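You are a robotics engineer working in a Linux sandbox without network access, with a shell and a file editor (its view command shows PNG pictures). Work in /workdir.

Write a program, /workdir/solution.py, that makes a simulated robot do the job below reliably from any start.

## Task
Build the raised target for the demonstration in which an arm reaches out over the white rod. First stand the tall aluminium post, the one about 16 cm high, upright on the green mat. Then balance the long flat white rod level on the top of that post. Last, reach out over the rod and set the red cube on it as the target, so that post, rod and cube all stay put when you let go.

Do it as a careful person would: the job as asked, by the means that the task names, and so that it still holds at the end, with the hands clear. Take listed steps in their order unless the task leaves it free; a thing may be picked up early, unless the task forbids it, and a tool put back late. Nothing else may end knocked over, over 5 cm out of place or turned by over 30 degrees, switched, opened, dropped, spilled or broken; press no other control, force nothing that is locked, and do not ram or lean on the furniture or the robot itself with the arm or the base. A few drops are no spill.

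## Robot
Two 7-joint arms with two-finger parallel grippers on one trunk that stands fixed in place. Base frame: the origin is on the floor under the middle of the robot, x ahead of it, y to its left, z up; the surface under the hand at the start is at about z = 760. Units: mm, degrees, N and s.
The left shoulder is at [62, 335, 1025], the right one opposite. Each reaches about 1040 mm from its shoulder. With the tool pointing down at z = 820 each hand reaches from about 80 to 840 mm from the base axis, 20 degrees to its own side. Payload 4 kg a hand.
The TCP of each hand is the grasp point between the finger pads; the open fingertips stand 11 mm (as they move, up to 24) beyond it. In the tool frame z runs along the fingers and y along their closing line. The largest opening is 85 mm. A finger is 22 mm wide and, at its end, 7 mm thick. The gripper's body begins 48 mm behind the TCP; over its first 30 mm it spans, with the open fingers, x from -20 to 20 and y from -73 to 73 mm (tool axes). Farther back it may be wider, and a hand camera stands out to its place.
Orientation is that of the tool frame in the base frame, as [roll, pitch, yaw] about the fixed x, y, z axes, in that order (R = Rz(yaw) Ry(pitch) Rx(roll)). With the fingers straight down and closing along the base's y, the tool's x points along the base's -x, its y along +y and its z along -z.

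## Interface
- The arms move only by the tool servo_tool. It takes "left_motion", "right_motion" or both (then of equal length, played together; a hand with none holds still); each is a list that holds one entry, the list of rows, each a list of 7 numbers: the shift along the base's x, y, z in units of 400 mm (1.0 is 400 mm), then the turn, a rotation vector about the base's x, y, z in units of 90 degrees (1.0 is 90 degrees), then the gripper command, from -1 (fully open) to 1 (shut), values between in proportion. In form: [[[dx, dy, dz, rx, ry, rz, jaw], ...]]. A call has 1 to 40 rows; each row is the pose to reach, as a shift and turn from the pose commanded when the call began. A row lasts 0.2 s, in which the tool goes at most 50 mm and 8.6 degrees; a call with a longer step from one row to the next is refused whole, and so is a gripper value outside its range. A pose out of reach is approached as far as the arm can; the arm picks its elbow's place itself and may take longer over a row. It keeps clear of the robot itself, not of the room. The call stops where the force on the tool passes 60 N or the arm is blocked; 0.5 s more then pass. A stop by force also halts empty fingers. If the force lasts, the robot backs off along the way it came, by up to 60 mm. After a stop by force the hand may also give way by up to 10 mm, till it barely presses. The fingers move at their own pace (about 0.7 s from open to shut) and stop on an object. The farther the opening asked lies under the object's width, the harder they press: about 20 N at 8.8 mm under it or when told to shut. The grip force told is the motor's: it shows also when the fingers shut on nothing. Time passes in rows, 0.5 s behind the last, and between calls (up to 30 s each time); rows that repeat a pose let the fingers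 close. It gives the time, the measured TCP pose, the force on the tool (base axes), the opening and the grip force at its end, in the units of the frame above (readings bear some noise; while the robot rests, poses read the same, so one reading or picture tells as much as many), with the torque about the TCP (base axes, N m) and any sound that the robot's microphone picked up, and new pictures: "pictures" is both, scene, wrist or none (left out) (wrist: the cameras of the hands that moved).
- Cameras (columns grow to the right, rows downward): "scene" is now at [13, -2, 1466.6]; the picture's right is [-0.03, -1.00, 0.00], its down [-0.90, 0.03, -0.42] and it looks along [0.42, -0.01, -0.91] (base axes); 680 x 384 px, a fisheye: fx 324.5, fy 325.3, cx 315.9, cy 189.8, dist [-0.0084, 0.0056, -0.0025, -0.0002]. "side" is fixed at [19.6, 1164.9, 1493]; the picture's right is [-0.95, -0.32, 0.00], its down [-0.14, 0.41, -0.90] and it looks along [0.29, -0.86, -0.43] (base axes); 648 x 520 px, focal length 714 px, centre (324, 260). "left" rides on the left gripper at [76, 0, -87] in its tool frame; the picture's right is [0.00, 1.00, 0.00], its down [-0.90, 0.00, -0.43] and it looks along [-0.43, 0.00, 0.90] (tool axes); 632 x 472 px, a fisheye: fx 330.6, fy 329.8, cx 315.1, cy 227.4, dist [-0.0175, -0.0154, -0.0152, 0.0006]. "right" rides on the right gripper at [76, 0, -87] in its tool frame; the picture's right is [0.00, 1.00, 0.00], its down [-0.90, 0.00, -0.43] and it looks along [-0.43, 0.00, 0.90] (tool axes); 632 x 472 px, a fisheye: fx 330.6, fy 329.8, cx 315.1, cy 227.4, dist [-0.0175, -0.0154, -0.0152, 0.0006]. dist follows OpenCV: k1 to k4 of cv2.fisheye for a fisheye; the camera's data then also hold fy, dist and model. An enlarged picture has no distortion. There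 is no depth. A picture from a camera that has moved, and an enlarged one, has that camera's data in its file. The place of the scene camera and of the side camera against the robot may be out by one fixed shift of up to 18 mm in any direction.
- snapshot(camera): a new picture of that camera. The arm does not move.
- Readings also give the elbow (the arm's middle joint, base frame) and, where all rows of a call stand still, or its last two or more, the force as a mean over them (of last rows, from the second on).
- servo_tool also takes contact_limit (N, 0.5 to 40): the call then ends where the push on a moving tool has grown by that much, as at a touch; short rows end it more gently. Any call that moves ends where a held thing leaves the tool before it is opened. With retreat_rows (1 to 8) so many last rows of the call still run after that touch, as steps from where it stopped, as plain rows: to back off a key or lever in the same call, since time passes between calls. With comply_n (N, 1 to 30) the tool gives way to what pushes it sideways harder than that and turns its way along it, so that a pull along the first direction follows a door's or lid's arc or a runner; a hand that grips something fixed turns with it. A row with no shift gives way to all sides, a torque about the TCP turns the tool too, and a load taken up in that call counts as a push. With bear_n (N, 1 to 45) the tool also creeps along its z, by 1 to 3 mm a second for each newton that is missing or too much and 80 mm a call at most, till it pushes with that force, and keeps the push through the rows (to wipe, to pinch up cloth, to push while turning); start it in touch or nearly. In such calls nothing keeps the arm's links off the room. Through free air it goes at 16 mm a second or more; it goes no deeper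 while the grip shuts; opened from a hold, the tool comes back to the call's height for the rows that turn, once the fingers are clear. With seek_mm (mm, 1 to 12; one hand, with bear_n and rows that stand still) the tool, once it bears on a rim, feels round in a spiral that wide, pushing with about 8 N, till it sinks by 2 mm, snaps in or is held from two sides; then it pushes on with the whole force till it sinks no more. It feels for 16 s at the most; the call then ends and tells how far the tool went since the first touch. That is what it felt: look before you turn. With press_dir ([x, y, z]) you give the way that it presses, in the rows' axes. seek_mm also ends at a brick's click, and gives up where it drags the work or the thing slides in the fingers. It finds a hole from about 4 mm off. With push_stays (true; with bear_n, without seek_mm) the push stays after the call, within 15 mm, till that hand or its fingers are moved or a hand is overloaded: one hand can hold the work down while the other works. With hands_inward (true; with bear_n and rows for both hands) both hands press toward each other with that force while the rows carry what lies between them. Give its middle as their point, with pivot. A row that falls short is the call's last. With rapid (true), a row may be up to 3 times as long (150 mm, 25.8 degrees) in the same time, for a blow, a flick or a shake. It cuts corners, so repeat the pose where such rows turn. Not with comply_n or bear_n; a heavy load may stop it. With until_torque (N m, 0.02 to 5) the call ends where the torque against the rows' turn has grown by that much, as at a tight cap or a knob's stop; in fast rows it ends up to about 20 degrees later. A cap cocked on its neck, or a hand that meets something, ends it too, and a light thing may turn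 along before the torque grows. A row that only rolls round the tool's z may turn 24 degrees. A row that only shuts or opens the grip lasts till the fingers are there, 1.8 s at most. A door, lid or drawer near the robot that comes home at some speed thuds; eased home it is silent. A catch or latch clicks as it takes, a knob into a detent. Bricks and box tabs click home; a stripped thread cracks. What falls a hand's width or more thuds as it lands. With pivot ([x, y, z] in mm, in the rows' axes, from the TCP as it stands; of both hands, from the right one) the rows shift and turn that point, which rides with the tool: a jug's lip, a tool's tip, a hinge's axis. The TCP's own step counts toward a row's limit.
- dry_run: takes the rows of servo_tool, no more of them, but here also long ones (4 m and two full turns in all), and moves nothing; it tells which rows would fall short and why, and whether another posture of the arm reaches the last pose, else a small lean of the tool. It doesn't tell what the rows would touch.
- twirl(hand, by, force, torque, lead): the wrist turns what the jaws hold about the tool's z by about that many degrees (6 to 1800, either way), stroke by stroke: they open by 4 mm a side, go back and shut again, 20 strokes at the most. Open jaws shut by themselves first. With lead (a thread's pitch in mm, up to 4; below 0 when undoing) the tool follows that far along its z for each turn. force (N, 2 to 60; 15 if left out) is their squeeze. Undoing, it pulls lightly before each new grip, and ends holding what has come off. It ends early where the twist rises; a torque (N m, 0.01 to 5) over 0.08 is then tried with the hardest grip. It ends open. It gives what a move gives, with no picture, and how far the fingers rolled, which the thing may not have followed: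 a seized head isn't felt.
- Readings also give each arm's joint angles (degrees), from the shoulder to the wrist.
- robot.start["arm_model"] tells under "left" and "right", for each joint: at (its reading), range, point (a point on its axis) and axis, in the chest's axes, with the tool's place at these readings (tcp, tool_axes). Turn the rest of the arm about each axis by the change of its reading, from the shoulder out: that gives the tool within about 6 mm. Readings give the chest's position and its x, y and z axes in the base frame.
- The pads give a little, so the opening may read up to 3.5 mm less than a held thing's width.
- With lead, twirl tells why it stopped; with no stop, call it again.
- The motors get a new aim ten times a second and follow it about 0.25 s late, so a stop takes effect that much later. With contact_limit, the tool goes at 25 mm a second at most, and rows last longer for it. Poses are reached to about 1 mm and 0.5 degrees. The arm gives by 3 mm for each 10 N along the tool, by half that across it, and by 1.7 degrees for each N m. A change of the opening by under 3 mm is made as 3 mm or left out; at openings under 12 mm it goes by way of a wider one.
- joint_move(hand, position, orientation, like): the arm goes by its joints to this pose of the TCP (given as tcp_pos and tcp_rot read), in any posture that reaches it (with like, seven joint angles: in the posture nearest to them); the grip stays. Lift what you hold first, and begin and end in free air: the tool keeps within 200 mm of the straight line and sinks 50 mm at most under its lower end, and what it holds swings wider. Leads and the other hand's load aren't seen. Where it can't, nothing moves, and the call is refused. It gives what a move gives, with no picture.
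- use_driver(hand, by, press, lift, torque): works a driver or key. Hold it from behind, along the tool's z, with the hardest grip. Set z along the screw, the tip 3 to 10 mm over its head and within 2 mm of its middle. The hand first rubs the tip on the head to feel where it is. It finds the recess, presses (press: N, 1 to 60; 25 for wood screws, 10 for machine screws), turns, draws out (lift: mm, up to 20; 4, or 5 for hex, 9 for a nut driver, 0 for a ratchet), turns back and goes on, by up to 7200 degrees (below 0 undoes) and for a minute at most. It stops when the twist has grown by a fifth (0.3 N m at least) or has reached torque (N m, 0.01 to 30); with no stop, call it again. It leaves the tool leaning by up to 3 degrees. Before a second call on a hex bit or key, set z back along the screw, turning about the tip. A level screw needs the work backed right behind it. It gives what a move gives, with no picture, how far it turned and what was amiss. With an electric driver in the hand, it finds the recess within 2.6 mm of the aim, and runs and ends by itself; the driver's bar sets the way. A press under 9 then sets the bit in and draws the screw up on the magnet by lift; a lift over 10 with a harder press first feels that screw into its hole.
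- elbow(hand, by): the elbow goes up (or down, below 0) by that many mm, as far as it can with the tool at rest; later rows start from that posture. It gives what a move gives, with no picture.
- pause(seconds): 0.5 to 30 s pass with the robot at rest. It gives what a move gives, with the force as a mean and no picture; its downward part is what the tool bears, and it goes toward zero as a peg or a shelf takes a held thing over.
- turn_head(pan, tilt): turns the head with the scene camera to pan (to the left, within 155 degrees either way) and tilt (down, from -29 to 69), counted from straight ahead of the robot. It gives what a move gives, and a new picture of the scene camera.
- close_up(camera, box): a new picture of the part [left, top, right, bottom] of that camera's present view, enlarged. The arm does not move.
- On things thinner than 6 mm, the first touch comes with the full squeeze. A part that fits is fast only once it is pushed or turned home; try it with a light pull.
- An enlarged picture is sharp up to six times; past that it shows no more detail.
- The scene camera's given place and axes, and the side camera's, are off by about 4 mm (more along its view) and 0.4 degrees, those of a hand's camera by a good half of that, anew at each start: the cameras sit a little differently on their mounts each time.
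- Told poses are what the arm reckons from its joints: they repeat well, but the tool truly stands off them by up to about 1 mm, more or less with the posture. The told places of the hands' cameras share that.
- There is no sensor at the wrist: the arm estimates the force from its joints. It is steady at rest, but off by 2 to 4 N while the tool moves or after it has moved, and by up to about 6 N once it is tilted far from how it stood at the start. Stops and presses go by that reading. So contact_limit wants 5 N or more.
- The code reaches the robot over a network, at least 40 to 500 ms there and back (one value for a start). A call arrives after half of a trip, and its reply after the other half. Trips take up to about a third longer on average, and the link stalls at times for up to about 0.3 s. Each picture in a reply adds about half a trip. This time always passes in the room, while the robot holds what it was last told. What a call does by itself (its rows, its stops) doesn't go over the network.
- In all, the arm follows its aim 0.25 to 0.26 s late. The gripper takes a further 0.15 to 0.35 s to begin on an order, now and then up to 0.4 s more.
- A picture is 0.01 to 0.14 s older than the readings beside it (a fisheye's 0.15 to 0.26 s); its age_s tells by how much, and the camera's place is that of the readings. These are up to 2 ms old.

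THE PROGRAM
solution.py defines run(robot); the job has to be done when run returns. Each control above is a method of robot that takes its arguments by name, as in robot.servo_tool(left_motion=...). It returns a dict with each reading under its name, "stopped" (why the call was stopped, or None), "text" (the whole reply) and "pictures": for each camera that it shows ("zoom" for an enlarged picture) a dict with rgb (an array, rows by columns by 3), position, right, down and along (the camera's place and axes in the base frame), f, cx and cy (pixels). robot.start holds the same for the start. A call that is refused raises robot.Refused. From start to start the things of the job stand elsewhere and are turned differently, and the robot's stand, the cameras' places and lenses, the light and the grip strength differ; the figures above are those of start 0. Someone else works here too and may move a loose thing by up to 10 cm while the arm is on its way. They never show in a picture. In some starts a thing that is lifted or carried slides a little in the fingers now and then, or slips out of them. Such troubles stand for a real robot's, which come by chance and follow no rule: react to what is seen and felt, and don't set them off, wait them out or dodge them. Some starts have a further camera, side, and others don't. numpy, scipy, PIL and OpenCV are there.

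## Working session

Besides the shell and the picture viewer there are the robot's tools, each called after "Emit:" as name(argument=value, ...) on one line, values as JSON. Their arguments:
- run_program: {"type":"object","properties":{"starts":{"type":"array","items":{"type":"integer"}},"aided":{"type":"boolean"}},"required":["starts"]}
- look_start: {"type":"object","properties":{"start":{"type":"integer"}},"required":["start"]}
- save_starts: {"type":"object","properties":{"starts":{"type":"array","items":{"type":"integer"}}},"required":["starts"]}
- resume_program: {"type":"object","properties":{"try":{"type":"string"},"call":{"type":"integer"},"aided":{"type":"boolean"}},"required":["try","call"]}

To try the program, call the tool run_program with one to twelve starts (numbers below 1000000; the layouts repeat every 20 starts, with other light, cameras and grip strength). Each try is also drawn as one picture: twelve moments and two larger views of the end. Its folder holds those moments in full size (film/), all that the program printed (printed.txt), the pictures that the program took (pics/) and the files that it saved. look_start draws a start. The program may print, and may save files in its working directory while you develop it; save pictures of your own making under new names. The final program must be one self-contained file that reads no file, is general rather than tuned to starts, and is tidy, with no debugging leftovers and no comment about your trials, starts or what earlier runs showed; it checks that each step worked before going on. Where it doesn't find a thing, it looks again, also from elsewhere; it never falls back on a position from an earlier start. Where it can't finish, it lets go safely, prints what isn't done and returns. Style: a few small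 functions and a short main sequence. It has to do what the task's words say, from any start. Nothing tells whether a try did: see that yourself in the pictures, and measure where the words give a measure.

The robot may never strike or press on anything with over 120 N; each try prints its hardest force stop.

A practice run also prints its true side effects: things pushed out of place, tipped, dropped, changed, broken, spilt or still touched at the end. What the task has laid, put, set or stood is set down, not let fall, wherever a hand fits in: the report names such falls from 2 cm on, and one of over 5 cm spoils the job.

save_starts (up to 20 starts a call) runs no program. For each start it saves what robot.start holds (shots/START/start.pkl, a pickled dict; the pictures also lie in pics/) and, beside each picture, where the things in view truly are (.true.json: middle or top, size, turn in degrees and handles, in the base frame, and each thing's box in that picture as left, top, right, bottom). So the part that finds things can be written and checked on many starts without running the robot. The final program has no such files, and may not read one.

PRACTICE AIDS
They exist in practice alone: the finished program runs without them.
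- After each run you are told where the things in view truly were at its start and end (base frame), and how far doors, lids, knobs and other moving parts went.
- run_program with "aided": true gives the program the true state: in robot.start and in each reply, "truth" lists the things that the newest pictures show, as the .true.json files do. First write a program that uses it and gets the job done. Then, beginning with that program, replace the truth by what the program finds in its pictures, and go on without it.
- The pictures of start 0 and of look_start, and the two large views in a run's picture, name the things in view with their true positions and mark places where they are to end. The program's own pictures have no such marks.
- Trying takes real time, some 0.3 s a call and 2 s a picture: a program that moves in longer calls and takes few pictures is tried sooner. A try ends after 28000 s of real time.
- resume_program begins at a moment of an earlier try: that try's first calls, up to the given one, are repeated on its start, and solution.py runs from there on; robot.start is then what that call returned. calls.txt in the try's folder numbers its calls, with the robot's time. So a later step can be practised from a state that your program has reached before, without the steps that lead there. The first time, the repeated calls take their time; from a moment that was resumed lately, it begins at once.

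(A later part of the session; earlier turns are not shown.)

Emit:
run_program(starts=[58,60,61,62,63,64,65,66,67,68,69], aided=false)

```text
start 58: the program ran to its end; ended at 325 s after 137 calls; force stops 0; side effects: none; picture: runs/028_start58/film.png
truly, at the start (base frame, mm): aluminium profile post middle [669.0, -188.0, 840.0], turned -29.0 degrees; green grid mat middle [736.0, 160.0, 761.0], turned -90.0 degrees; white rod middle [301.0, 194.0, 764.0], turned -91.0 degrees; aluminium post top top [669.0, -188.0, 920.0], turned -31.0 degrees; red cube middle [497.0, -192.0, 775.0], turned -153.0 degrees; esc key middle [507.0, -299.0, 793.0], slid to -0.0 (shut 0.0, open 3.0); grave key middle [487.0, -309.0, 791.0], slid to -0.0 (shut 0.0, open 3.0); tab key middle [472.0, -322.0, 790.0], slid to -0.0 (shut 0.0, open 3.0); media web key middle [535.0, -290.0, 793.0], slid to -0.0 (shut 0.0, open 1.0); caps key middle [456.0, -332.0, 788.0], slid to -0.0 (shut 0.0, open 3.0); one key middle [496.0, -326.0, 791.0], slid to -0.0 (shut 0.0, open 3.0); shift key middle [442.0, -345.0, 787.0], slid to -0.0 (shut 0.0, open 3.0); ctrl key middle [422.0, -347.0, 785.0], slid to -0.0 (shut 0.0, open 3.0); letter q key middle [483.0, -343.0, 790.0], slid to -0.0 (shut 0.0, open 3.0); media mail key middle [544.0, -307.0, 793.0], slid to -0.0 (shut 0.0, open 1.0); function one key middle [524.0, -333.0, 793.0], slid to -0.0 (shut 0.0, open 3.0)
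truly, at the end (base frame, mm): aluminium profile post middle [572.0, 241.0, 843.0], turned -15.0 degrees; green grid mat middle [736.0, 160.0, 761.0], turned -90.0 degrees; white rod middle [567.0, 242.0, 927.0], turned -90.0 degrees; aluminium post top top [572.0, 241.0, 923.0], turned -17.0 degrees; red cube middle [567.0, 236.0, 940.0], turned 180.0 degrees; right alt key middle [514.0, -532.0, 785.0], slid to -0.0 (shut 0.0, open 3.0); menu key middle [525.0, -553.0, 785.0], slid to -0.0 (shut 0.0, open 3.0); space key middle [479.0, -462.0, 785.0], slid to -0.0 (shut 0.0, open 3.0); right ctrl key middle [537.0, -576.0, 785.0], slid to -0.0 (shut 0.0, open 3.0); dot key middle [524.0, -509.0, 787.0], slid to -0.0 (shut 0.0, open 3.0); slash key middle [532.0, -525.0, 787.0], slid to -0.0 (shut 0.0, open 3.0); comma key middle [515.0, -492.0, 787.0], slid to -0.0 (shut 0.0, open 3.0); letter m key middle [507.0, -475.0, 787.0], slid to -0.0 (shut 0.0, open 3.0); right shift key middle [548.0, -557.0, 787.0], slid to -0.0 (shut 0.0, open 3.0); letter n key middle [498.0, -458.0, 787.0], slid to -0.0 (shut 0.0, open 3.0); left key middle [550.0, -603.0, 785.0], slid to -0.0 (shut 0.0, open 3.0)
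truly, parts that move: esc key slides from 0 (shut) to 3 (open) mm: -0 at the start, -0 to -0 on the way, -0 at the end; grave key slides from 0 (shut) to 3 (open) mm: -0 at the start, -0 to -0 on the way, -0 at the end; tab key slides from 0 (shut) to 3 (open) mm: -0 at the start, -0 to -0 on the way, -0 at the end; media web key slides from 0 (shut) to 1 (open) mm: -0 at the start, -0 to -0 on the way, -0 at the end; caps key slides from 0 (shut) to 3 (open) mm: -0 at the start, -0 to -0 on the way, -0 at the end; one key slides from 0 (shut) to 3 (open) mm: -0 at the start, -0 to -0 on the way, -0 at the end; shift key slides from 0 (shut) to 3 (open) mm: -0 at the start, -0 to -0 on the way, -0 at the end; ctrl key slides from 0 (shut) to 3 (open) mm: -0 at the start, -0 to -0 on the way, -0 at the end
Setback: stopped in row 23 (left hand): the held thing left the tool; the commanded pose is now the measured one
Post, rod and cube are in place.

start 60: the program ran to its end; ended at 269 s after 112 calls; force stops 0; side effects: none; picture: runs/028_start60/film.png
truly, at the start (base frame, mm): aluminium profile post middle [959.0, -274.0, 840.0], turned -131.0 degrees; green grid mat middle [736.0, 60.0, 761.0], turned -90.0 degrees; white rod middle [269.0, 105.0, 764.0], turned -100.0 degrees; aluminium post top top [959.0, -274.0, 920.0], turned -133.0 degrees; red cube middle [643.0, -204.0, 775.0], turned 111.0 degrees; esc key middle [507.0, -399.0, 793.0], slid to -0.0 (shut 0.0, open 3.0); grave key middle [487.0, -409.0, 791.0], slid to -0.0 (shut 0.0, open 3.0); media web key middle [535.0, -390.0, 793.0], slid to -0.0 (shut 0.0, open 1.0); tab key middle [472.0, -422.0, 790.0], slid to -0.0 (shut 0.0, open 3.0); caps key middle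 [456.0, -432.0, 788.0], slid to -0.0 (shut 0.0, open 3.0); one key middle [496.0, -426.0, 791.0], slid to -0.0 (shut 0.0, open 3.0); grey ball stand middle [698.0, 67.0, 794.0], turned -90.0 degrees; media mail key middle [544.0, -407.0, 793.0], slid to -0.0 (shut 0.0, open 1.0); shift key middle [442.0, -445.0, 787.0], slid to -0.0 (shut 0.0, open 3.0); ctrl key middle [422.0, -447.0, 785.0], slid to -0.0 (shut 0.0, open 3.0); letter q key middle [483.0, -443.0, 790.0], slid to -0.0 (shut 0.0, open 3.0)
truly, at the end (base frame, mm): aluminium profile post middle [578.0, 139.0, 843.0], turned -90.0 degrees; green grid mat middle [736.0, 60.0, 761.0], turned -90.0 degrees; white rod middle [579.0, 141.0, 927.0], turned -105.0 degrees; aluminium post top top [578.0, 139.0, 923.0], turned -92.0 degrees; red cube middle [579.0, 140.0, 940.0], turned -105.0 degrees; space key middle [479.0, -562.0, 785.0], slid to -0.0 (shut 0.0, open 3.0); alt key middle [444.0, -492.0, 785.0], slid to -0.0 (shut 0.0, open 3.0); letter v key middle [481.0, -524.0, 787.0], slid to -0.0 (shut 0.0, open 3.0); letter b key middle [490.0, -541.0, 787.0], slid to -0.0 (shut 0.0, open 3.0); letter c key middle [473.0, -507.0, 787.0], slid to -0.0 (shut 0.0, open 3.0); letter n key middle [498.0, -558.0, 787.0], slid to -0.0 (shut 0.0, open 3.0); letter x key middle [464.0, -490.0, 787.0], slid to -0.0 (shut 0.0, open 3.0); fn key middle [433.0, -471.0, 785.0], slid to -0.0 (shut 0.0, open 3.0); letter m key middle [507.0, -575.0, 787.0], slid to -0.0 (shut 0.0, open 3.0); letter z key middle [456.0, -473.0, 787.0], slid to -0.0 (shut 0.0, open 3.0); letter g key middle [502.0, -524.0, 788.0], slid to -0.0 (shut 0.0, open 3.0)
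truly, parts that move: esc key slides from 0 (shut) to 3 (open) mm: -0 at the start, -0 to -0 on the way, -0 at the end; grave key slides from 0 (shut) to 3 (open) mm: -0 at the start, -0 to -0 on the way, -0 at the end; media web key slides from 0 (shut) to 1 (open) mm: -0 at the start, -0 to -0 on the way, -0 at the end; tab key slides from 0 (shut) to 3 (open) mm: -0 at the start, -0 to -0 on the way, -0 at the end; caps key slides from 0 (shut) to 3 (open) mm: -0 at the start, -0 to -0 on the way, -0 at the end; one key slides from 0 (shut) to 3 (open) mm: -0 at the start, -0 to -0 on the way, -0 at the end; media mail key slides from 0 (shut) to 1 (open) mm: -0 at the start, -0 to -0 on the way, -0 at the end; shift key slides from 0 (shut) to 3 (open) mm: -0 at the start, -0 to -0 on the way, -0 at the end
Post, rod and cube are in place.

start 61: the program ran to its end; ended at 253 s after 115 calls; force stops 0; side effects: none; picture: runs/028_start61/film.png
truly, at the start (base frame, mm): aluminium profile post middle [800.0, -184.0, 840.0], turned 87.0 degrees; green grid mat middle [736.0, 110.0, 761.0], turned -90.0 degrees; white rod middle [259.0, -6.0, 764.0], turned -79.0 degrees; aluminium post top top [800.0, -184.0, 920.0], turned 85.0 degrees; red cube middle [671.0, -74.0, 775.0], turned 65.0 degrees; grey ball stand middle [699.0, 117.0, 794.0], turned -90.0 degrees; esc key middle [507.0, -349.0, 793.0], slid to -0.0 (shut 0.0, open 3.0); grave key middle [487.0, -359.0, 791.0], slid to -0.0 (shut 0.0, open 3.0); media web key middle [535.0, -340.0, 793.0], slid to -0.0 (shut 0.0, open 1.0); tab key middle [472.0, -372.0, 790.0], slid to -0.0 (shut 0.0, open 3.0); caps key middle [456.0, -382.0, 788.0], slid to -0.0 (shut 0.0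, open 3.0); one key middle [496.0, -376.0, 791.0], slid to -0.0 (shut 0.0, open 3.0); media mail key middle [543.0, -357.0, 793.0], slid to -0.0 (shut 0.0, open 1.0); shift key middle [442.0, -395.0, 787.0], slid to -0.0 (shut 0.0, open 3.0); letter q key middle [483.0, -393.0, 790.0], slid to -0.0 (shut 0.0, open 3.0); ctrl key middle [421.0, -397.0, 785.0], slid to -0.0 (shut 0.0, open 3.0)
truly, at the end (base frame, mm): aluminium profile post middle [566.0, 198.0, 843.0], turned 135.0 degrees; green grid mat middle [736.0, 110.0, 761.0], turned -90.0 degrees; white rod middle [566.0, 197.0, 927.0], turned -105.0 degrees; aluminium post top top [566.0, 198.0, 923.0], turned 133.0 degrees; red cube middle [566.0, 196.0, 940.0], turned -15.0 degrees; space key middle [479.0, -512.0, 785.0], slid to -0.0 (shut 0.0, open 3.0); right alt key middle [514.0, -582.0, 785.0], slid to -0.0 (shut 0.0, open 3.0); letter m key middle [507.0, -525.0, 787.0], slid to -0.0 (shut 0.0, open 3.0); letter n key middle [498.0, -508.0, 787.0], slid to -0.0 (shut 0.0, open 3.0); comma key middle [515.0, -542.0, 787.0], slid to -0.0 (shut 0.0, open 3.0); letter b key middle [490.0, -491.0, 787.0], slid to -0.0 (shut 0.0, open 3.0); dot key middle [524.0, -559.0, 787.0], slid to -0.0 (shut 0.0, open 3.0); letter v key middle [481.0, -474.0, 787.0], slid to -0.0 (shut 0.0, open 3.0); menu key middle [525.0, -603.0, 785.0], slid to -0.0 (shut 0.0, open 3.0); slash key middle [532.0, -576.0, 787.0], slid to -0.0 (shut 0.0, open 3.0); letter c key middle [473.0, -457.0, 787.0], slid to -0.0 (shut 0.0, open 3.0)
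truly, parts that move: esc key slides from 0 (shut) to 3 (open) mm: -0 at the start, -0 to -0 on the way, -0 at the end; grave key slides from 0 (shut) to 3 (open) mm: -0 at the start, -0 to -0 on the way, -0 at the end; media web key slides from 0 (shut) to 1 (open) mm: -0 at the start, -0 to -0 on the way, -0 at the end; tab key slides from 0 (shut) to 3 (open) mm: -0 at the start, -0 to -0 on the way, -0 at the end; caps key slides from 0 (shut) to 3 (open) mm: -0 at the start, -0 to -0 on the way, -0 at the end; one key slides from 0 (shut) to 3 (open) mm: -0 at the start, -0 to -0 on the way, -0 at the end; media mail key slides from 0 (shut) to 1 (open) mm: -0 at the start, -0 to -0 on the way, -0 at the end; shift key slides from 0 (shut) to 3 (open) mm: -0 at the start, -0 to -0 on the way, -0 at the end
Post, rod and cube are in place.

start 62: the program ran to its end; ended at 252 s after 116 calls; force stops 0; side effects: none; picture: runs/028_start62/film.png
truly, at the start (base frame, mm): aluminium profile post middle [607.0, -179.0, 840.0], turned 157.0 degrees; green grid mat middle [736.0, 160.0, 761.0], turned -90.0 degrees; white rod middle [361.0, 151.0, 764.0], turned 59.0 degrees; aluminium post top top [607.0, -179.0, 920.0], turned 155.0 degrees; red cube middle [666.0, -19.0, 775.0], turned 0.0 degrees; esc key middle [507.0, -299.0, 793.0], slid to -0.0 (shut 0.0, open 3.0); grave key middle [487.0, -309.0, 791.0], slid to -0.0 (shut 0.0, open 3.0); tab key middle [472.0, -322.0, 790.0], slid to -0.0 (shut 0.0, open 3.0); media web key middle [535.0, -290.0, 793.0], slid to -0.0 (shut 0.0, open 1.0); caps key middle [456.0, -332.0, 788.0], slid to -0.0 (shut 0.0, open 3.0); one key middle [496.0, -326.0, 791.0], slid to -0.0 (shut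 0.0, open 3.0); shift key middle [442.0, -345.0, 787.0], slid to -0.0 (shut 0.0, open 3.0); media mail key middle [544.0, -307.0, 793.0], slid to -0.0 (shut 0.0, open 1.0); letter q key middle [483.0, -343.0, 790.0], slid to -0.0 (shut 0.0, open 3.0); ctrl key middle [422.0, -347.0, 785.0], slid to -0.0 (shut 0.0, open 3.0); function one key middle [524.0, -333.0, 793.0], slid to -0.0 (shut 0.0, open 3.0)
truly, at the end (base frame, mm): aluminium profile post middle [574.0, 253.0, 843.0], turned 165.0 degrees; green grid mat middle [736.0, 160.0, 761.0], turned -90.0 degrees; white rod middle [573.0, 251.0, 927.0], turned 75.0 degrees; aluminium post top top [574.0, 253.0, 923.0], turned 163.0 degrees; red cube middle [574.0, 255.0, 940.0], turned -15.0 degrees; right alt key middle [514.0, -532.0, 785.0], slid to -0.0 (shut 0.0, open 3.0); menu key middle [525.0, -553.0, 785.0], slid to -0.0 (shut 0.0, open 3.0); space key middle [479.0, -462.0, 785.0], slid to -0.0 (shut 0.0, open 3.0); right ctrl key middle [537.0, -576.0, 785.0], slid to -0.0 (shut 0.0, open 3.0); dot key middle [524.0, -509.0, 787.0], slid to -0.0 (shut 0.0, open 3.0); comma key middle [515.0, -492.0, 787.0], slid to -0.0 (shut 0.0, open 3.0); slash key middle [532.0, -525.0, 787.0], slid to -0.0 (shut 0.0, open 3.0); letter m key middle [507.0, -475.0, 787.0], slid to -0.0 (shut 0.0, open 3.0); right shift key middle [548.0, -557.0, 787.0], slid to -0.0 (shut 0.0, open 3.0); letter n key middle [498.0, -458.0, 787.0], slid to -0.0 (shut 0.0, open 3.0); left key middle [550.0, -603.0, 785.0], slid to -0.0 (shut 0.0, open 3.0)
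truly, parts that move: esc key slides from 0 (shut) to 3 (open) mm: -0 at the start, -0 to -0 on the way, -0 at the end; grave key slides from 0 (shut) to 3 (open) mm: -0 at the start, -0 to -0 on the way, -0 at the end; tab key slides from 0 (shut) to 3 (open) mm: -0 at the start, -0 to -0 on the way, -0 at the end; media web key slides from 0 (shut) to 1 (open) mm: -0 at the start, -0 to -0 on the way, -0 at the end; caps key slides from 0 (shut) to 3 (open) mm: -0 at the start, -0 to -0 on the way, -0 at the end; one key slides from 0 (shut) to 3 (open) mm: -0 at the start, -0 to -0 on the way, -0 at the end; shift key slides from 0 (shut) to 3 (open) mm: -0 at the start, -0 to -0 on the way, -0 at the end; media mail key slides from 0 (shut) to 1 (open) mm: -0 at the start, -0 to -0 on the way, -0 at the end
Post, rod and cube are in place.

start 63: the program ran to its end; ended at 276 s after 119 calls; force stops 0; side effects: none; picture: runs/028_start63/film.png
truly, at the start (base frame, mm): aluminium profile post middle [1000.0, -65.0, 840.0], turned -87.0 degrees; green grid mat middle [736.0, 160.0, 761.0], turned -90.0 degrees; white rod middle [311.0, 196.0, 764.0], turned -81.0 degrees; aluminium post top top [1000.0, -65.0, 920.0], turned -89.0 degrees; red cube middle [691.0, -180.0, 775.0], turned 126.0 degrees; esc key middle [507.0, -299.0, 793.0], slid to -0.0 (shut 0.0, open 3.0); media web key middle [535.0, -290.0, 793.0], slid to -0.0 (shut 0.0, open 1.0); grave key middle [487.0, -309.0, 791.0], slid to -0.0 (shut 0.0, open 3.0); tab key middle [472.0, -322.0, 790.0], slid to -0.0 (shut 0.0, open 3.0); media mail key middle [543.0, -307.0, 793.0], slid to -0.0 (shut 0.0, open 1.0); one key middle [496.0, -326.0, 791.0], slid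 to -0.0 (shut 0.0, open 3.0); caps key middle [456.0, -332.0, 788.0], slid to -0.0 (shut 0.0, open 3.0); function one key middle [524.0, -333.0, 793.0], slid to -0.0 (shut 0.0, open 3.0); letter q key middle [483.0, -343.0, 790.0], slid to -0.0 (shut 0.0, open 3.0); media find key middle [552.0, -324.0, 793.0], slid to -0.0 (shut 0.0, open 1.0); shift key middle [442.0, -345.0, 787.0], slid to -0.0 (shut 0.0, open 3.0)
truly, at the end (base frame, mm): aluminium profile post middle [570.0, 252.0, 843.0], turned -60.0 degrees; green grid mat middle [736.0, 160.0, 761.0], turned -90.0 degrees; white rod middle [570.0, 253.0, 927.0], turned -90.0 degrees; aluminium post top top [570.0, 252.0, 923.0], turned -62.0 degrees; red cube middle [569.0, 255.0, 940.0], turned 91.0 degrees; right alt key middle [514.0, -532.0, 785.0], slid to -0.0 (shut 0.0, open 3.0); menu key middle [525.0, -553.0, 785.0], slid to -0.0 (shut 0.0, open 3.0); space key middle [479.0, -462.0, 785.0], slid to -0.0 (shut 0.0, open 3.0); right ctrl key middle [537.0, -577.0, 785.0], slid to -0.0 (shut 0.0, open 3.0); dot key middle [524.0, -509.0, 787.0], slid to -0.0 (shut 0.0, open 3.0); comma key middle [515.0, -492.0, 787.0], slid to -0.0 (shut 0.0, open 3.0); slash key middle [532.0, -526.0, 787.0], slid to -0.0 (shut 0.0, open 3.0); letter m key middle [507.0, -475.0, 787.0], slid to -0.0 (shut 0.0, open 3.0); right shift key middle [548.0, -557.0, 787.0], slid to -0.0 (shut 0.0, open 3.0); letter n key middle [498.0, -458.0, 787.0], slid to -0.0 (shut 0.0, open 3.0); left key middle [550.0, -603.0, 785.0], slid to -0.0 (shut 0.0, open 3.0)
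truly, parts that move: esc key slides from 0 (shut) to 3 (open) mm: -0 at the start, -0 to -0 on the way, -0 at the end; media web key slides from 0 (shut) to 1 (open) mm: -0 at the start, -0 to -0 on the way, -0 at the end; grave key slides from 0 (shut) to 3 (open) mm: -0 at the start, -0 to -0 on the way, -0 at the end; tab key slides from 0 (shut) to 3 (open) mm: -0 at the start, -0 to -0 on the way, -0 at the end; media mail key slides from 0 (shut) to 1 (open) mm: -0 at the start, -0 to -0 on the way, -0 at the end; one key slides from 0 (shut) to 3 (open) mm: -0 at the start, -0 to -0 on the way, -0 at the end; caps key slides from 0 (shut) to 3 (open) mm: -0 at the start, -0 to -0 on the way, -0 at the end; function one key slides from 0 (shut) to 3 (open) mm: -0 at the start, -0 to -0 on the way, -0 at the end
Post, rod and cube are in place.

start 64: the program ran to its end; ended at 462 s after 216 calls; force stops 0; side effects: none; picture: runs/028_start64/film.png
truly, at the start (base frame, mm): aluminium profile post middle [666.0, -275.0, 840.0], turned -62.0 degrees; green grid mat middle [736.0, 60.0, 761.0], turned -90.0 degrees; white rod middle [439.0, -152.0, 764.0], turned -3.0 degrees; aluminium post top top [666.0, -275.0, 920.0], turned -64.0 degrees; red cube middle [579.0, -240.0, 775.0], turned -87.0 degrees; grave key middle [487.0, -409.0, 791.0], slid to -0.0 (shut 0.0, open 3.0); esc key middle [507.0, -399.0, 793.0], slid to -0.0 (shut 0.0, open 3.0); tab key middle [472.0, -422.0, 790.0], slid to -0.0 (shut 0.0, open 3.0); caps key middle [456.0, -432.0, 788.0], slid to -0.0 (shut 0.0, open 3.0); one key middle [496.0, -426.0, 791.0], slid to -0.0 (shut 0.0, open 3.0); media web key middle [535.0, -390.0, 793.0], slid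 to -0.0 (shut 0.0, open 1.0); shift key middle [442.0, -445.0, 787.0], slid to -0.0 (shut 0.0, open 3.0); letter q key middle [483.0, -443.0, 790.0], slid to -0.0 (shut 0.0, open 3.0); ctrl key middle [421.0, -447.0, 785.0], slid to -0.0 (shut 0.0, open 3.0); media mail key middle [543.0, -407.0, 793.0], slid to -0.0 (shut 0.0, open 1.0); two key middle [504.0, -443.0, 791.0], slid to -0.0 (shut 0.0, open 3.0)
truly, at the end (base frame, mm): aluminium profile post middle [586.0, 156.0, 843.0], turned -60.0 degrees; green grid mat middle [736.0, 60.0, 761.0], turned -90.0 degrees; white rod middle [586.0, 157.0, 927.0], turned -90.0 degrees; aluminium post top top [586.0, 156.0, 923.0], turned -62.0 degrees; red cube middle [586.0, 155.0, 946.0], turned 0.0 degrees; space key middle [479.0, -562.0, 785.0], slid to -0.0 (shut 0.0, open 3.0); alt key middle [444.0, -492.0, 785.0], slid to -0.0 (shut 0.0, open 3.0); letter v key middle [481.0, -524.0, 787.0], slid to -0.0 (shut 0.0, open 3.0); letter b key middle [490.0, -541.0, 787.0], slid to -0.0 (shut 0.0, open 3.0); letter c key middle [473.0, -507.0, 787.0], slid to -0.0 (shut 0.0, open 3.0); letter n key middle [498.0, -558.0, 787.0], slid to -0.0 (shut 0.0, open 3.0); letter x key middle [464.0, -490.0, 787.0], slid to -0.0 (shut 0.0, open 3.0); fn key middle [433.0, -471.0, 785.0], slid to -0.0 (shut 0.0, open 3.0); letter m key middle [507.0, -575.0, 787.0], slid to -0.0 (shut 0.0, open 3.0); letter z key middle [455.0, -473.0, 787.0], slid to -0.0 (shut 0.0, open 3.0); letter g key middle [502.0, -524.0, 788.0], slid to -0.0 (shut 0.0, open 3.0)
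truly, parts that move: grave key slides from 0 (shut) to 3 (open) mm: -0 at the start, -0 to -0 on the way, -0 at the end; esc key slides from 0 (shut) to 3 (open) mm: -0 at the start, -0 to -0 on the way, -0 at the end; tab key slides from 0 (shut) to 3 (open) mm: -0 at the start, -0 to -0 on the way, -0 at the end; caps key slides from 0 (shut) to 3 (open) mm: -0 at the start, -0 to -0 on the way, -0 at the end; one key slides from 0 (shut) to 3 (open) mm: -0 at the start, -0 to -0 on the way, -0 at the end; media web key slides from 0 (shut) to 1 (open) mm: -0 at the start, -0 to -0 on the way, -0 at the end; shift key slides from 0 (shut) to 3 (open) mm: -0 at the start, -0 to -0 on the way, -0 at the end; letter q key slides from 0 (shut) to 3 (open) mm: -0 at the start, -0 to -0 on the way, -0 at the end
Setback: stopped in row 5 (left hand): the held thing left the tool; the commanded pose is now the measured one
Setback: stopped in row 22 (left hand): the held thing left the tool; the commanded pose is now the measured one
Setback: the rod's middle is not where it was expected
Post, rod and cube are in place.

start 65: the program ran to its end; ended at 266 s after 120 calls; force stops 0; side effects: none; picture: runs/028_start65/film.png
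truly, at the start (base frame, mm): aluminium profile post middle [823.0, -190.0, 840.0], turned 75.0 degrees; green grid mat middle [736.0, 110.0, 761.0], turned -90.0 degrees; white rod middle [297.0, 193.0, 764.0], turned -99.0 degrees; aluminium post top top [823.0, -190.0, 920.0], turned 73.0 degrees; red cube middle [597.0, -173.0, 775.0], turned 114.0 degrees; paper letter x middle [598.0, 337.0, 762.0], turned -90.0 degrees
truly, at the end (base frame, mm): aluminium profile post middle [557.0, 200.0, 843.0], turned 120.0 degrees; green grid mat middle [736.0, 110.0, 761.0], turned -90.0 degrees; white rod middle [559.0, 199.0, 927.0], turned -90.0 degrees; aluminium post top top [557.0, 200.0, 923.0], turned 118.0 degrees; red cube middle [559.0, 199.0, 940.0], turned 90.0 degrees; space key middle [479.0, -512.0, 785.0], slid to -0.0 (shut 0.0, open 3.0); right alt key middle [514.0, -582.0, 785.0], slid to -0.0 (shut 0.0, open 3.0); letter m key middle [507.0, -525.0, 787.0], slid to -0.0 (shut 0.0, open 3.0); letter n key middle [498.0, -508.0, 787.0], slid to -0.0 (shut 0.0, open 3.0); comma key middle [515.0, -542.0, 787.0], slid to -0.0 (shut 0.0, open 3.0); letter b key middle [490.0, -491.0, 787.0], slid to -0.0 (shut 0.0, open 3.0); dot key middle [524.0, -559.0, 787.0], slid to -0.0 (shut 0.0, open 3.0); letter v key middle [481.0, -474.0, 787.0], slid to -0.0 (shut 0.0, open 3.0); menu key middle [525.0, -603.0, 785.0], slid to -0.0 (shut 0.0, open 3.0); slash key middle [532.0, -576.0, 787.0], slid to -0.0 (shut 0.0, open 3.0); letter c key middle [473.0, -457.0, 787.0], slid to -0.0 (shut 0.0, open 3.0)
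truly, parts that move: ctrl key slides from 0 (shut) to 3 (open) mm: -0 at the start, -0 to -0 on the way, -0 at the end; shift key slides from 0 (shut) to 3 (open) mm: -0 at the start, -0 to -0 on the way, -0 at the end; caps key slides from 0 (shut) to 3 (open) mm: -0 at the start, -0 to -0 on the way, -0 at the end; fn key slides from 0 (shut) to 3 (open) mm: -0 at the start, -0 to -0 on the way, -0 at the end; tab key slides from 0 (shut) to 3 (open) mm: -0 at the start, -0 to -0 on the way, -0 at the end; letter a key slides from 0 (shut) to 3 (open) mm: -0 at the start, -0 to -0 on the way, -0 at the end; grave key slides from 0 (shut) to 3 (open) mm: -0 at the start, -0 to -0 on the way, -0 at the end; letter z key slides from 0 (shut) to 3 (open) mm: -0 at the start, -0 to -0 on the way, -0 at the end
Post, rod and cube are in place.

start 66: the program ran to its end; ended at 265 s after 116 calls; force stops 0; side effects: none; picture: runs/028_start66/film.png
truly, at the start (base frame, mm): aluminium profile post middle [947.0, -118.0, 840.0], turned 83.0 degrees; green grid mat middle [736.0, 110.0, 761.0], turned -90.0 degrees; white rod middle [473.0, -104.0, 764.0], turned -178.0 degrees; aluminium post top top [947.0, -118.0, 920.0], turned 81.0 degrees; red cube middle [489.0, -201.0, 775.0], turned 44.0 degrees; media web key middle [535.0, -340.0, 793.0], slid to -0.0 (shut 0.0, open 1.0); esc key middle [507.0, -349.0, 793.0], slid to -0.0 (shut 0.0, open 3.0); grave key middle [487.0, -359.0, 791.0], slid to -0.0 (shut 0.0, open 3.0); media mail key middle [543.0, -357.0, 793.0], slid to -0.0 (shut 0.0, open 1.0); tab key middle [472.0, -372.0, 790.0], slid to -0.0 (shut 0.0, open 3.0); one key middle [496.0, -376.0, 791.0], slid to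 -0.0 (shut 0.0, open 3.0); media find key middle [552.0, -374.0, 793.0], slid to -0.0 (shut 0.0, open 1.0); function one key middle [524.0, -383.0, 793.0], slid to -0.0 (shut 0.0, open 3.0); caps key middle [456.0, -382.0, 788.0], slid to -0.0 (shut 0.0, open 3.0); two key middle [504.0, -393.0, 791.0], slid to -0.0 (shut 0.0, open 3.0); letter q key middle [483.0, -393.0, 790.0], slid to -0.0 (shut 0.0, open 3.0)
truly, at the end (base frame, mm): aluminium profile post middle [581.0, 203.0, 843.0], turned 119.0 degrees; green grid mat middle [736.0, 110.0, 761.0], turned -90.0 degrees; white rod middle [581.0, 203.0, 927.0], turned 90.0 degrees; aluminium post top top [581.0, 203.0, 923.0], turned 117.0 degrees; red cube middle [582.0, 204.0, 940.0], turned 0.0 degrees; space key middle [479.0, -512.0, 785.0], slid to -0.0 (shut 0.0, open 3.0); right alt key middle [514.0, -582.0, 785.0], slid to -0.0 (shut 0.0, open 3.0); letter m key middle [507.0, -525.0, 787.0], slid to -0.0 (shut 0.0, open 3.0); letter n key middle [498.0, -508.0, 787.0], slid to -0.0 (shut 0.0, open 3.0); comma key middle [515.0, -542.0, 787.0], slid to -0.0 (shut 0.0, open 3.0); letter b key middle [490.0, -491.0, 787.0], slid to -0.0 (shut 0.0, open 3.0); dot key middle [524.0, -559.0, 787.0], slid to -0.0 (shut 0.0, open 3.0); letter v key middle [481.0, -474.0, 787.0], slid to -0.0 (shut 0.0, open 3.0); menu key middle [525.0, -603.0, 785.0], slid to -0.0 (shut 0.0, open 3.0); slash key middle [532.0, -576.0, 787.0], slid to -0.0 (shut 0.0, open 3.0); letter j key middle [519.0, -508.0, 788.0], slid to -0.0 (shut 0.0, open 3.0)
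truly, parts that move: media web key slides from 0 (shut) to 1 (open) mm: -0 at the start, -0 to -0 on the way, -0 at the end; esc key slides from 0 (shut) to 3 (open) mm: -0 at the start, -0 to -0 on the way, -0 at the end; grave key slides from 0 (shut) to 3 (open) mm: -0 at the start, -0 to -0 on the way, -0 at the end; media mail key slides from 0 (shut) to 1 (open) mm: -0 at the start, -0 to -0 on the way, -0 at the end; tab key slides from 0 (shut) to 3 (open) mm: -0 at the start, -0 to -0 on the way, -0 at the end; one key slides from 0 (shut) to 3 (open) mm: -0 at the start, -0 to -0 on the way, -0 at the end; media find key slides from 0 (shut) to 1 (open) mm: -0 at the start, -0 to -0 on the way, -0 at the end; function one key slides from 0 (shut) to 3 (open) mm: -0 at the start, -0 to -0 on the way, -0 at the end
Post, rod and cube are in place.

start 67: the program ran to its end; ended at 376 s after 157 calls; force stops 0; side effects: none; picture: runs/028_start67/film.png
truly, at the start (base frame, mm): aluminium profile post middle [815.0, -242.0, 840.0], turned 133.0 degrees; green grid mat middle [843.0, 66.0, 761.0], turned 94.0 degrees; white rod middle [430.0, 90.0, 764.0], turned -81.0 degrees; aluminium post top top [815.0, -242.0, 920.0], turned 131.0 degrees; red cube middle [491.0, -245.0, 775.0], turned -24.0 degrees; esc key middle [507.0, -349.0, 793.0], slid to -0.0 (shut 0.0, open 3.0); grave key middle [487.0, -359.0, 791.0], slid to -0.0 (shut 0.0, open 3.0); media web key middle [535.0, -340.0, 793.0], slid to -0.0 (shut 0.0, open 1.0); tab key middle [472.0, -372.0, 790.0], slid to -0.0 (shut 0.0, open 3.0); one key middle [496.0, -376.0, 791.0], slid to -0.0 (shut 0.0, open 3.0); media mail key middle [543.0, -357.0, 793.0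], slid to -0.0 (shut 0.0, open 1.0); caps key middle [456.0, -382.0, 788.0], slid to -0.0 (shut 0.0, open 3.0); function one key middle [524.0, -383.0, 793.0], slid to -0.0 (shut 0.0, open 3.0); letter q key middle [483.0, -393.0, 790.0], slid to -0.0 (shut 0.0, open 3.0); two key middle [504.0, -393.0, 791.0], slid to -0.0 (shut 0.0, open 3.0); media find key middle [552.0, -374.0, 793.0], slid to -0.0 (shut 0.0, open 1.0)
truly, at the end (base frame, mm): aluminium profile post middle [702.0, 137.0, 843.0], turned 150.0 degrees; green grid mat middle [843.0, 65.0, 761.0], turned 94.0 degrees; white rod middle [702.0, 139.0, 927.0], turned -90.0 degrees; aluminium post top top [702.0, 137.0, 923.0], turned 148.0 degrees; red cube middle [701.0, 140.0, 940.0], turned -90.0 degrees; space key middle [479.0, -512.0, 785.0], slid to -0.0 (shut 0.0, open 3.0); right alt key middle [514.0, -582.0, 785.0], slid to -0.0 (shut 0.0, open 3.0); letter m key middle [507.0, -525.0, 787.0], slid to -0.0 (shut 0.0, open 3.0); letter n key middle [498.0, -508.0, 787.0], slid to -0.0 (shut 0.0, open 3.0); comma key middle [515.0, -542.0, 787.0], slid to -0.0 (shut 0.0, open 3.0); letter b key middle [490.0, -491.0, 787.0], slid to -0.0 (shut 0.0, open 3.0); dot key middle [524.0, -559.0, 787.0], slid to -0.0 (shut 0.0, open 3.0); letter v key middle [481.0, -474.0, 787.0], slid to -0.0 (shut 0.0, open 3.0); menu key middle [525.0, -603.0, 785.0], slid to -0.0 (shut 0.0, open 3.0); slash key middle [532.0, -576.0, 787.0], slid to -0.0 (shut 0.0, open 3.0); letter j key middle [519.0, -508.0, 788.0], slid to -0.0 (shut 0.0, open 3.0)
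truly, parts that move: esc key slides from 0 (shut) to 3 (open) mm: -0 at the start, -0 to -0 on the way, -0 at the end; grave key slides from 0 (shut) to 3 (open) mm: -0 at the start, -0 to -0 on the way, -0 at the end; media web key slides from 0 (shut) to 1 (open) mm: -0 at the start, -0 to -0 on the way, -0 at the end; tab key slides from 0 (shut) to 3 (open) mm: -0 at the start, -0 to -0 on the way, -0 at the end; one key slides from 0 (shut) to 3 (open) mm: -0 at the start, -0 to -0 on the way, -0 at the end; media mail key slides from 0 (shut) to 1 (open) mm: -0 at the start, -0 to -0 on the way, -0 at the end; caps key slides from 0 (shut) to 3 (open) mm: -0 at the start, -0 to -0 on the way, -0 at the end; function one key slides from 0 (shut) to 3 (open) mm: -0 at the start, -0 to -0 on the way, -0 at the end
Setback: stopped in row 7 (left hand): the held thing left the tool; the commanded pose is now the measured one
Post, rod and cube are in place.

start 68: the program ran to its end; ended at 355 s after 166 calls; force stops 0; side effects: none; picture: runs/028_start68/film.png
truly, at the start (base frame, mm): aluminium profile post middle [962.0, -81.0, 840.0], turned -48.0 degrees; green grid mat middle [736.0, 110.0, 761.0], turned -90.0 degrees; white rod middle [426.0, 86.0, 764.0], turned -86.0 degrees; aluminium post top top [962.0, -81.0, 920.0], turned -50.0 degrees; red cube middle [678.0, -90.0, 775.0], turned -25.0 degrees; esc key middle [507.0, -349.0, 793.0], slid to -0.0 (shut 0.0, open 3.0); media web key middle [535.0, -340.0, 793.0], slid to -0.0 (shut 0.0, open 1.0); grave key middle [487.0, -359.0, 791.0], slid to -0.0 (shut 0.0, open 3.0); tab key middle [472.0, -372.0, 790.0], slid to -0.0 (shut 0.0, open 3.0); media mail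 key middle [543.0, -357.0, 793.0], slid to -0.0 (shut 0.0, open 1.0); one key middle [496.0, -376.0, 791.0], slid to -0.0 (shut 0.0, open 3.0); caps key middle [456.0, -382.0, 788.0], slid to -0.0 (shut 0.0, open 3.0); function one key middle [524.0, -383.0, 793.0], slid to -0.0 (shut 0.0, open 3.0); media find key middle [552.0, -374.0, 793.0], slid to -0.0 (shut 0.0, open 1.0); letter q key middle [483.0, -393.0, 790.0], slid to -0.0 (shut 0.0, open 3.0); shift key middle [442.0, -395.0, 787.0], slid to -0.0 (shut 0.0, open 3.0)
truly, at the end (base frame, mm): aluminium profile post middle [573.0, 189.0, 843.0], turned -61.0 degrees; green grid mat middle [736.0, 110.0, 761.0], turned -90.0 degrees; white rod middle [572.0, 187.0, 927.0], turned -106.0 degrees; aluminium post top top [573.0, 189.0, 923.0], turned -63.0 degrees; red cube middle [572.0, 188.0, 940.0], turned -105.0 degrees; space key middle [479.0, -512.0, 785.0], slid to -0.0 (shut 0.0, open 3.0); right alt key middle [514.0, -582.0, 785.0], slid to -0.0 (shut 0.0, open 3.0); letter m key middle [507.0, -525.0, 787.0], slid to -0.0 (shut 0.0, open 3.0); letter n key middle [498.0, -508.0, 787.0], slid to -0.0 (shut 0.0, open 3.0); comma key middle [515.0, -542.0, 787.0], slid to -0.0 (shut 0.0, open 3.0); letter b key middle [490.0, -491.0, 787.0], slid to -0.0 (shut 0.0, open 3.0); dot key middle [524.0, -559.0, 787.0], slid to -0.0 (shut 0.0, open 3.0); letter v key middle [481.0, -474.0, 787.0], slid to -0.0 (shut 0.0, open 3.0); menu key middle [525.0, -603.0, 785.0], slid to -0.0 (shut 0.0, open 3.0); slash key middle [532.0, -576.0, 787.0], slid to -0.0 (shut 0.0, open 3.0); letter j key middle [519.0, -508.0, 788.0], slid to -0.0 (shut 0.0, open 3.0)
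truly, parts that move: esc key slides from 0 (shut) to 3 (open) mm: -0 at the start, -0 to -0 on the way, -0 at the end; media web key slides from 0 (shut) to 1 (open) mm: -0 at the start, -0 to -0 on the way, -0 at the end; grave key slides from 0 (shut) to 3 (open) mm: -0 at the start, -0 to -0 on the way, -0 at the end; tab key slides from 0 (shut) to 3 (open) mm: -0 at the start, -0 to -0 on the way, -0 at the end; media mail key slides from 0 (shut) to 1 (open) mm: -0 at the start, -0 to -0 on the way, -0 at the end; one key slides from 0 (shut) to 3 (open) mm: -0 at the start, -0 to -0 on the way, -0 at the end; caps key slides from 0 (shut) to 3 (open) mm: -0 at the start, -0 to -0 on the way, -0 at the end; function one key slides from 0 (shut) to 3 (open) mm: -0 at the start, -0 to -0 on the way, -0 at the end
Setback: stopped in row 5 (right hand): the held thing left the tool; the commanded pose is now the measured one
Setback: stopped in row 4 (left hand): the held thing left the tool; the commanded pose is now the measured one
Post, rod and cube are in place.

start 69: the program ran to its end; ended at 251 s after 110 calls; force stops 0; side effects: none; picture: runs/028_start69/film.png
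truly, at the start (base frame, mm): aluminium profile post middle [711.0, -72.0, 840.0], turned 23.0 degrees; green grid mat middle [736.0, 160.0, 761.0], turned -90.0 degrees; white rod middle [406.0, 142.0, 764.0], turned 81.0 degrees; aluminium post top top [711.0, -72.0, 920.0], turned 21.0 degrees; red cube middle [588.0, -137.0, 775.0], turned 23.0 degrees; esc key middle [507.0, -299.0, 793.0], slid to -0.0 (shut 0.0, open 3.0); grave key middle [487.0, -309.0, 791.0], slid to -0.0 (shut 0.0, open 3.0); tab key middle [472.0, -322.0, 790.0], slid to -0.0 (shut 0.0, open 3.0); media web key middle [535.0, -290.0, 793.0], slid to -0.0 (shut 0.0, open 1.0); caps key middle [456.0, -332.0, 788.0], slid to -0.0 (shut 0.0, open 3.0); one key middle [496.0, -326.0, 791.0], slid to -0.0 (shut 0.0, open 3.0); shift key middle [442.0, -345.0, 787.0], slid to -0.0 (shut 0.0, open 3.0); media mail key middle [543.0, -307.0, 793.0], slid to -0.0 (shut 0.0, open 1.0); letter q key middle [483.0, -343.0, 790.0], slid to -0.0 (shut 0.0, open 3.0); ctrl key middle [421.0, -347.0, 785.0], slid to -0.0 (shut 0.0, open 3.0); function one key middle [524.0, -333.0, 793.0], slid to -0.0 (shut 0.0, open 3.0)
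truly, at the end (base frame, mm): aluminium profile post middle [585.0, 258.0, 843.0], turned 30.0 degrees; green grid mat middle [736.0, 160.0, 761.0], turned -90.0 degrees; white rod middle [586.0, 261.0, 927.0], turned 90.0 degrees; aluminium post top top [585.0, 258.0, 923.0], turned 28.0 degrees; red cube middle [586.0, 259.0, 940.0], turned 0.0 degrees; right alt key middle [514.0, -532.0, 785.0], slid to -0.0 (shut 0.0, open 3.0); menu key middle [525.0, -553.0, 785.0], slid to -0.0 (shut 0.0, open 3.0); space key middle [479.0, -462.0, 785.0], slid to -0.0 (shut 0.0, open 3.0); right ctrl key middle [537.0, -577.0, 785.0], slid to -0.0 (shut 0.0, open 3.0); dot key middle [524.0, -509.0, 787.0], slid to -0.0 (shut 0.0, open 3.0); comma key middle [515.0, -492.0, 787.0], slid to -0.0 (shut 0.0, open 3.0); slash key middle [532.0, -526.0, 787.0], slid to -0.0 (shut 0.0, open 3.0); letter m key middle [507.0, -475.0, 787.0], slid to -0.0 (shut 0.0, open 3.0); right shift key middle [548.0, -557.0, 787.0], slid to -0.0 (shut 0.0, open 3.0); letter n key middle [498.0, -458.0, 787.0], slid to -0.0 (shut 0.0, open 3.0); left key middle [550.0, -603.0, 785.0], slid to -0.0 (shut 0.0, open 3.0)
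truly, parts that move: esc key slides from 0 (shut) to 3 (open) mm: -0 at the start, -0 to -0 on the way, -0 at the end; grave key slides from 0 (shut) to 3 (open) mm: -0 at the start, -0 to -0 on the way, -0 at the end; tab key slides from 0 (shut) to 3 (open) mm: -0 at the start, -0 to -0 on the way, -0 at the end; media web key slides from 0 (shut) to 1 (open) mm: -0 at the start, -0 to -0 on the way, -0 at the end; caps key slides from 0 (shut) to 3 (open) mm: -0 at the start, -0 to -0 on the way, -0 at the end; one key slides from 0 (shut) to 3 (open) mm: -0 at the start, -0 to -0 on the way, -0 at the end; shift key slides from 0 (shut) to 3 (open) mm: -0 at the start, -0 to -0 on the way, -0 at the end; media mail key slides from 0 (shut) to 1 (open) mm: -0 at the start, -0 to -0 on the way, -0 at the end
Post, rod and cube are in place.
```

```bash
cd /workdir; python - <<'E'
import cv2,glob,numpy as np
ims=[]
for r in ('028_start64','028_start67','028_start68','028_start58'):
    f=sorted(glob.glob(f'runs/{r}/pics/*_scene.png'))[-1]; z=sorted(glob.glob(f'runs/{r}/pics/*_zoom.png'))[-1]
    a=cv2.resize(cv2.imread(f)[80:280,130:410],(420,300),interpolation=cv2.INTER_CUBIC); b=cv2.resize(cv2.imread(z),(300,300))
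    ims.append(np.hstack([a,b]))
cv2.imwrite('dev/a.png',np.vstack([np.hstack(ims[:2]),np.hstack(ims[2:])]))
E
cmp solution.py dev/core.py && echo same
```

```text
same
```

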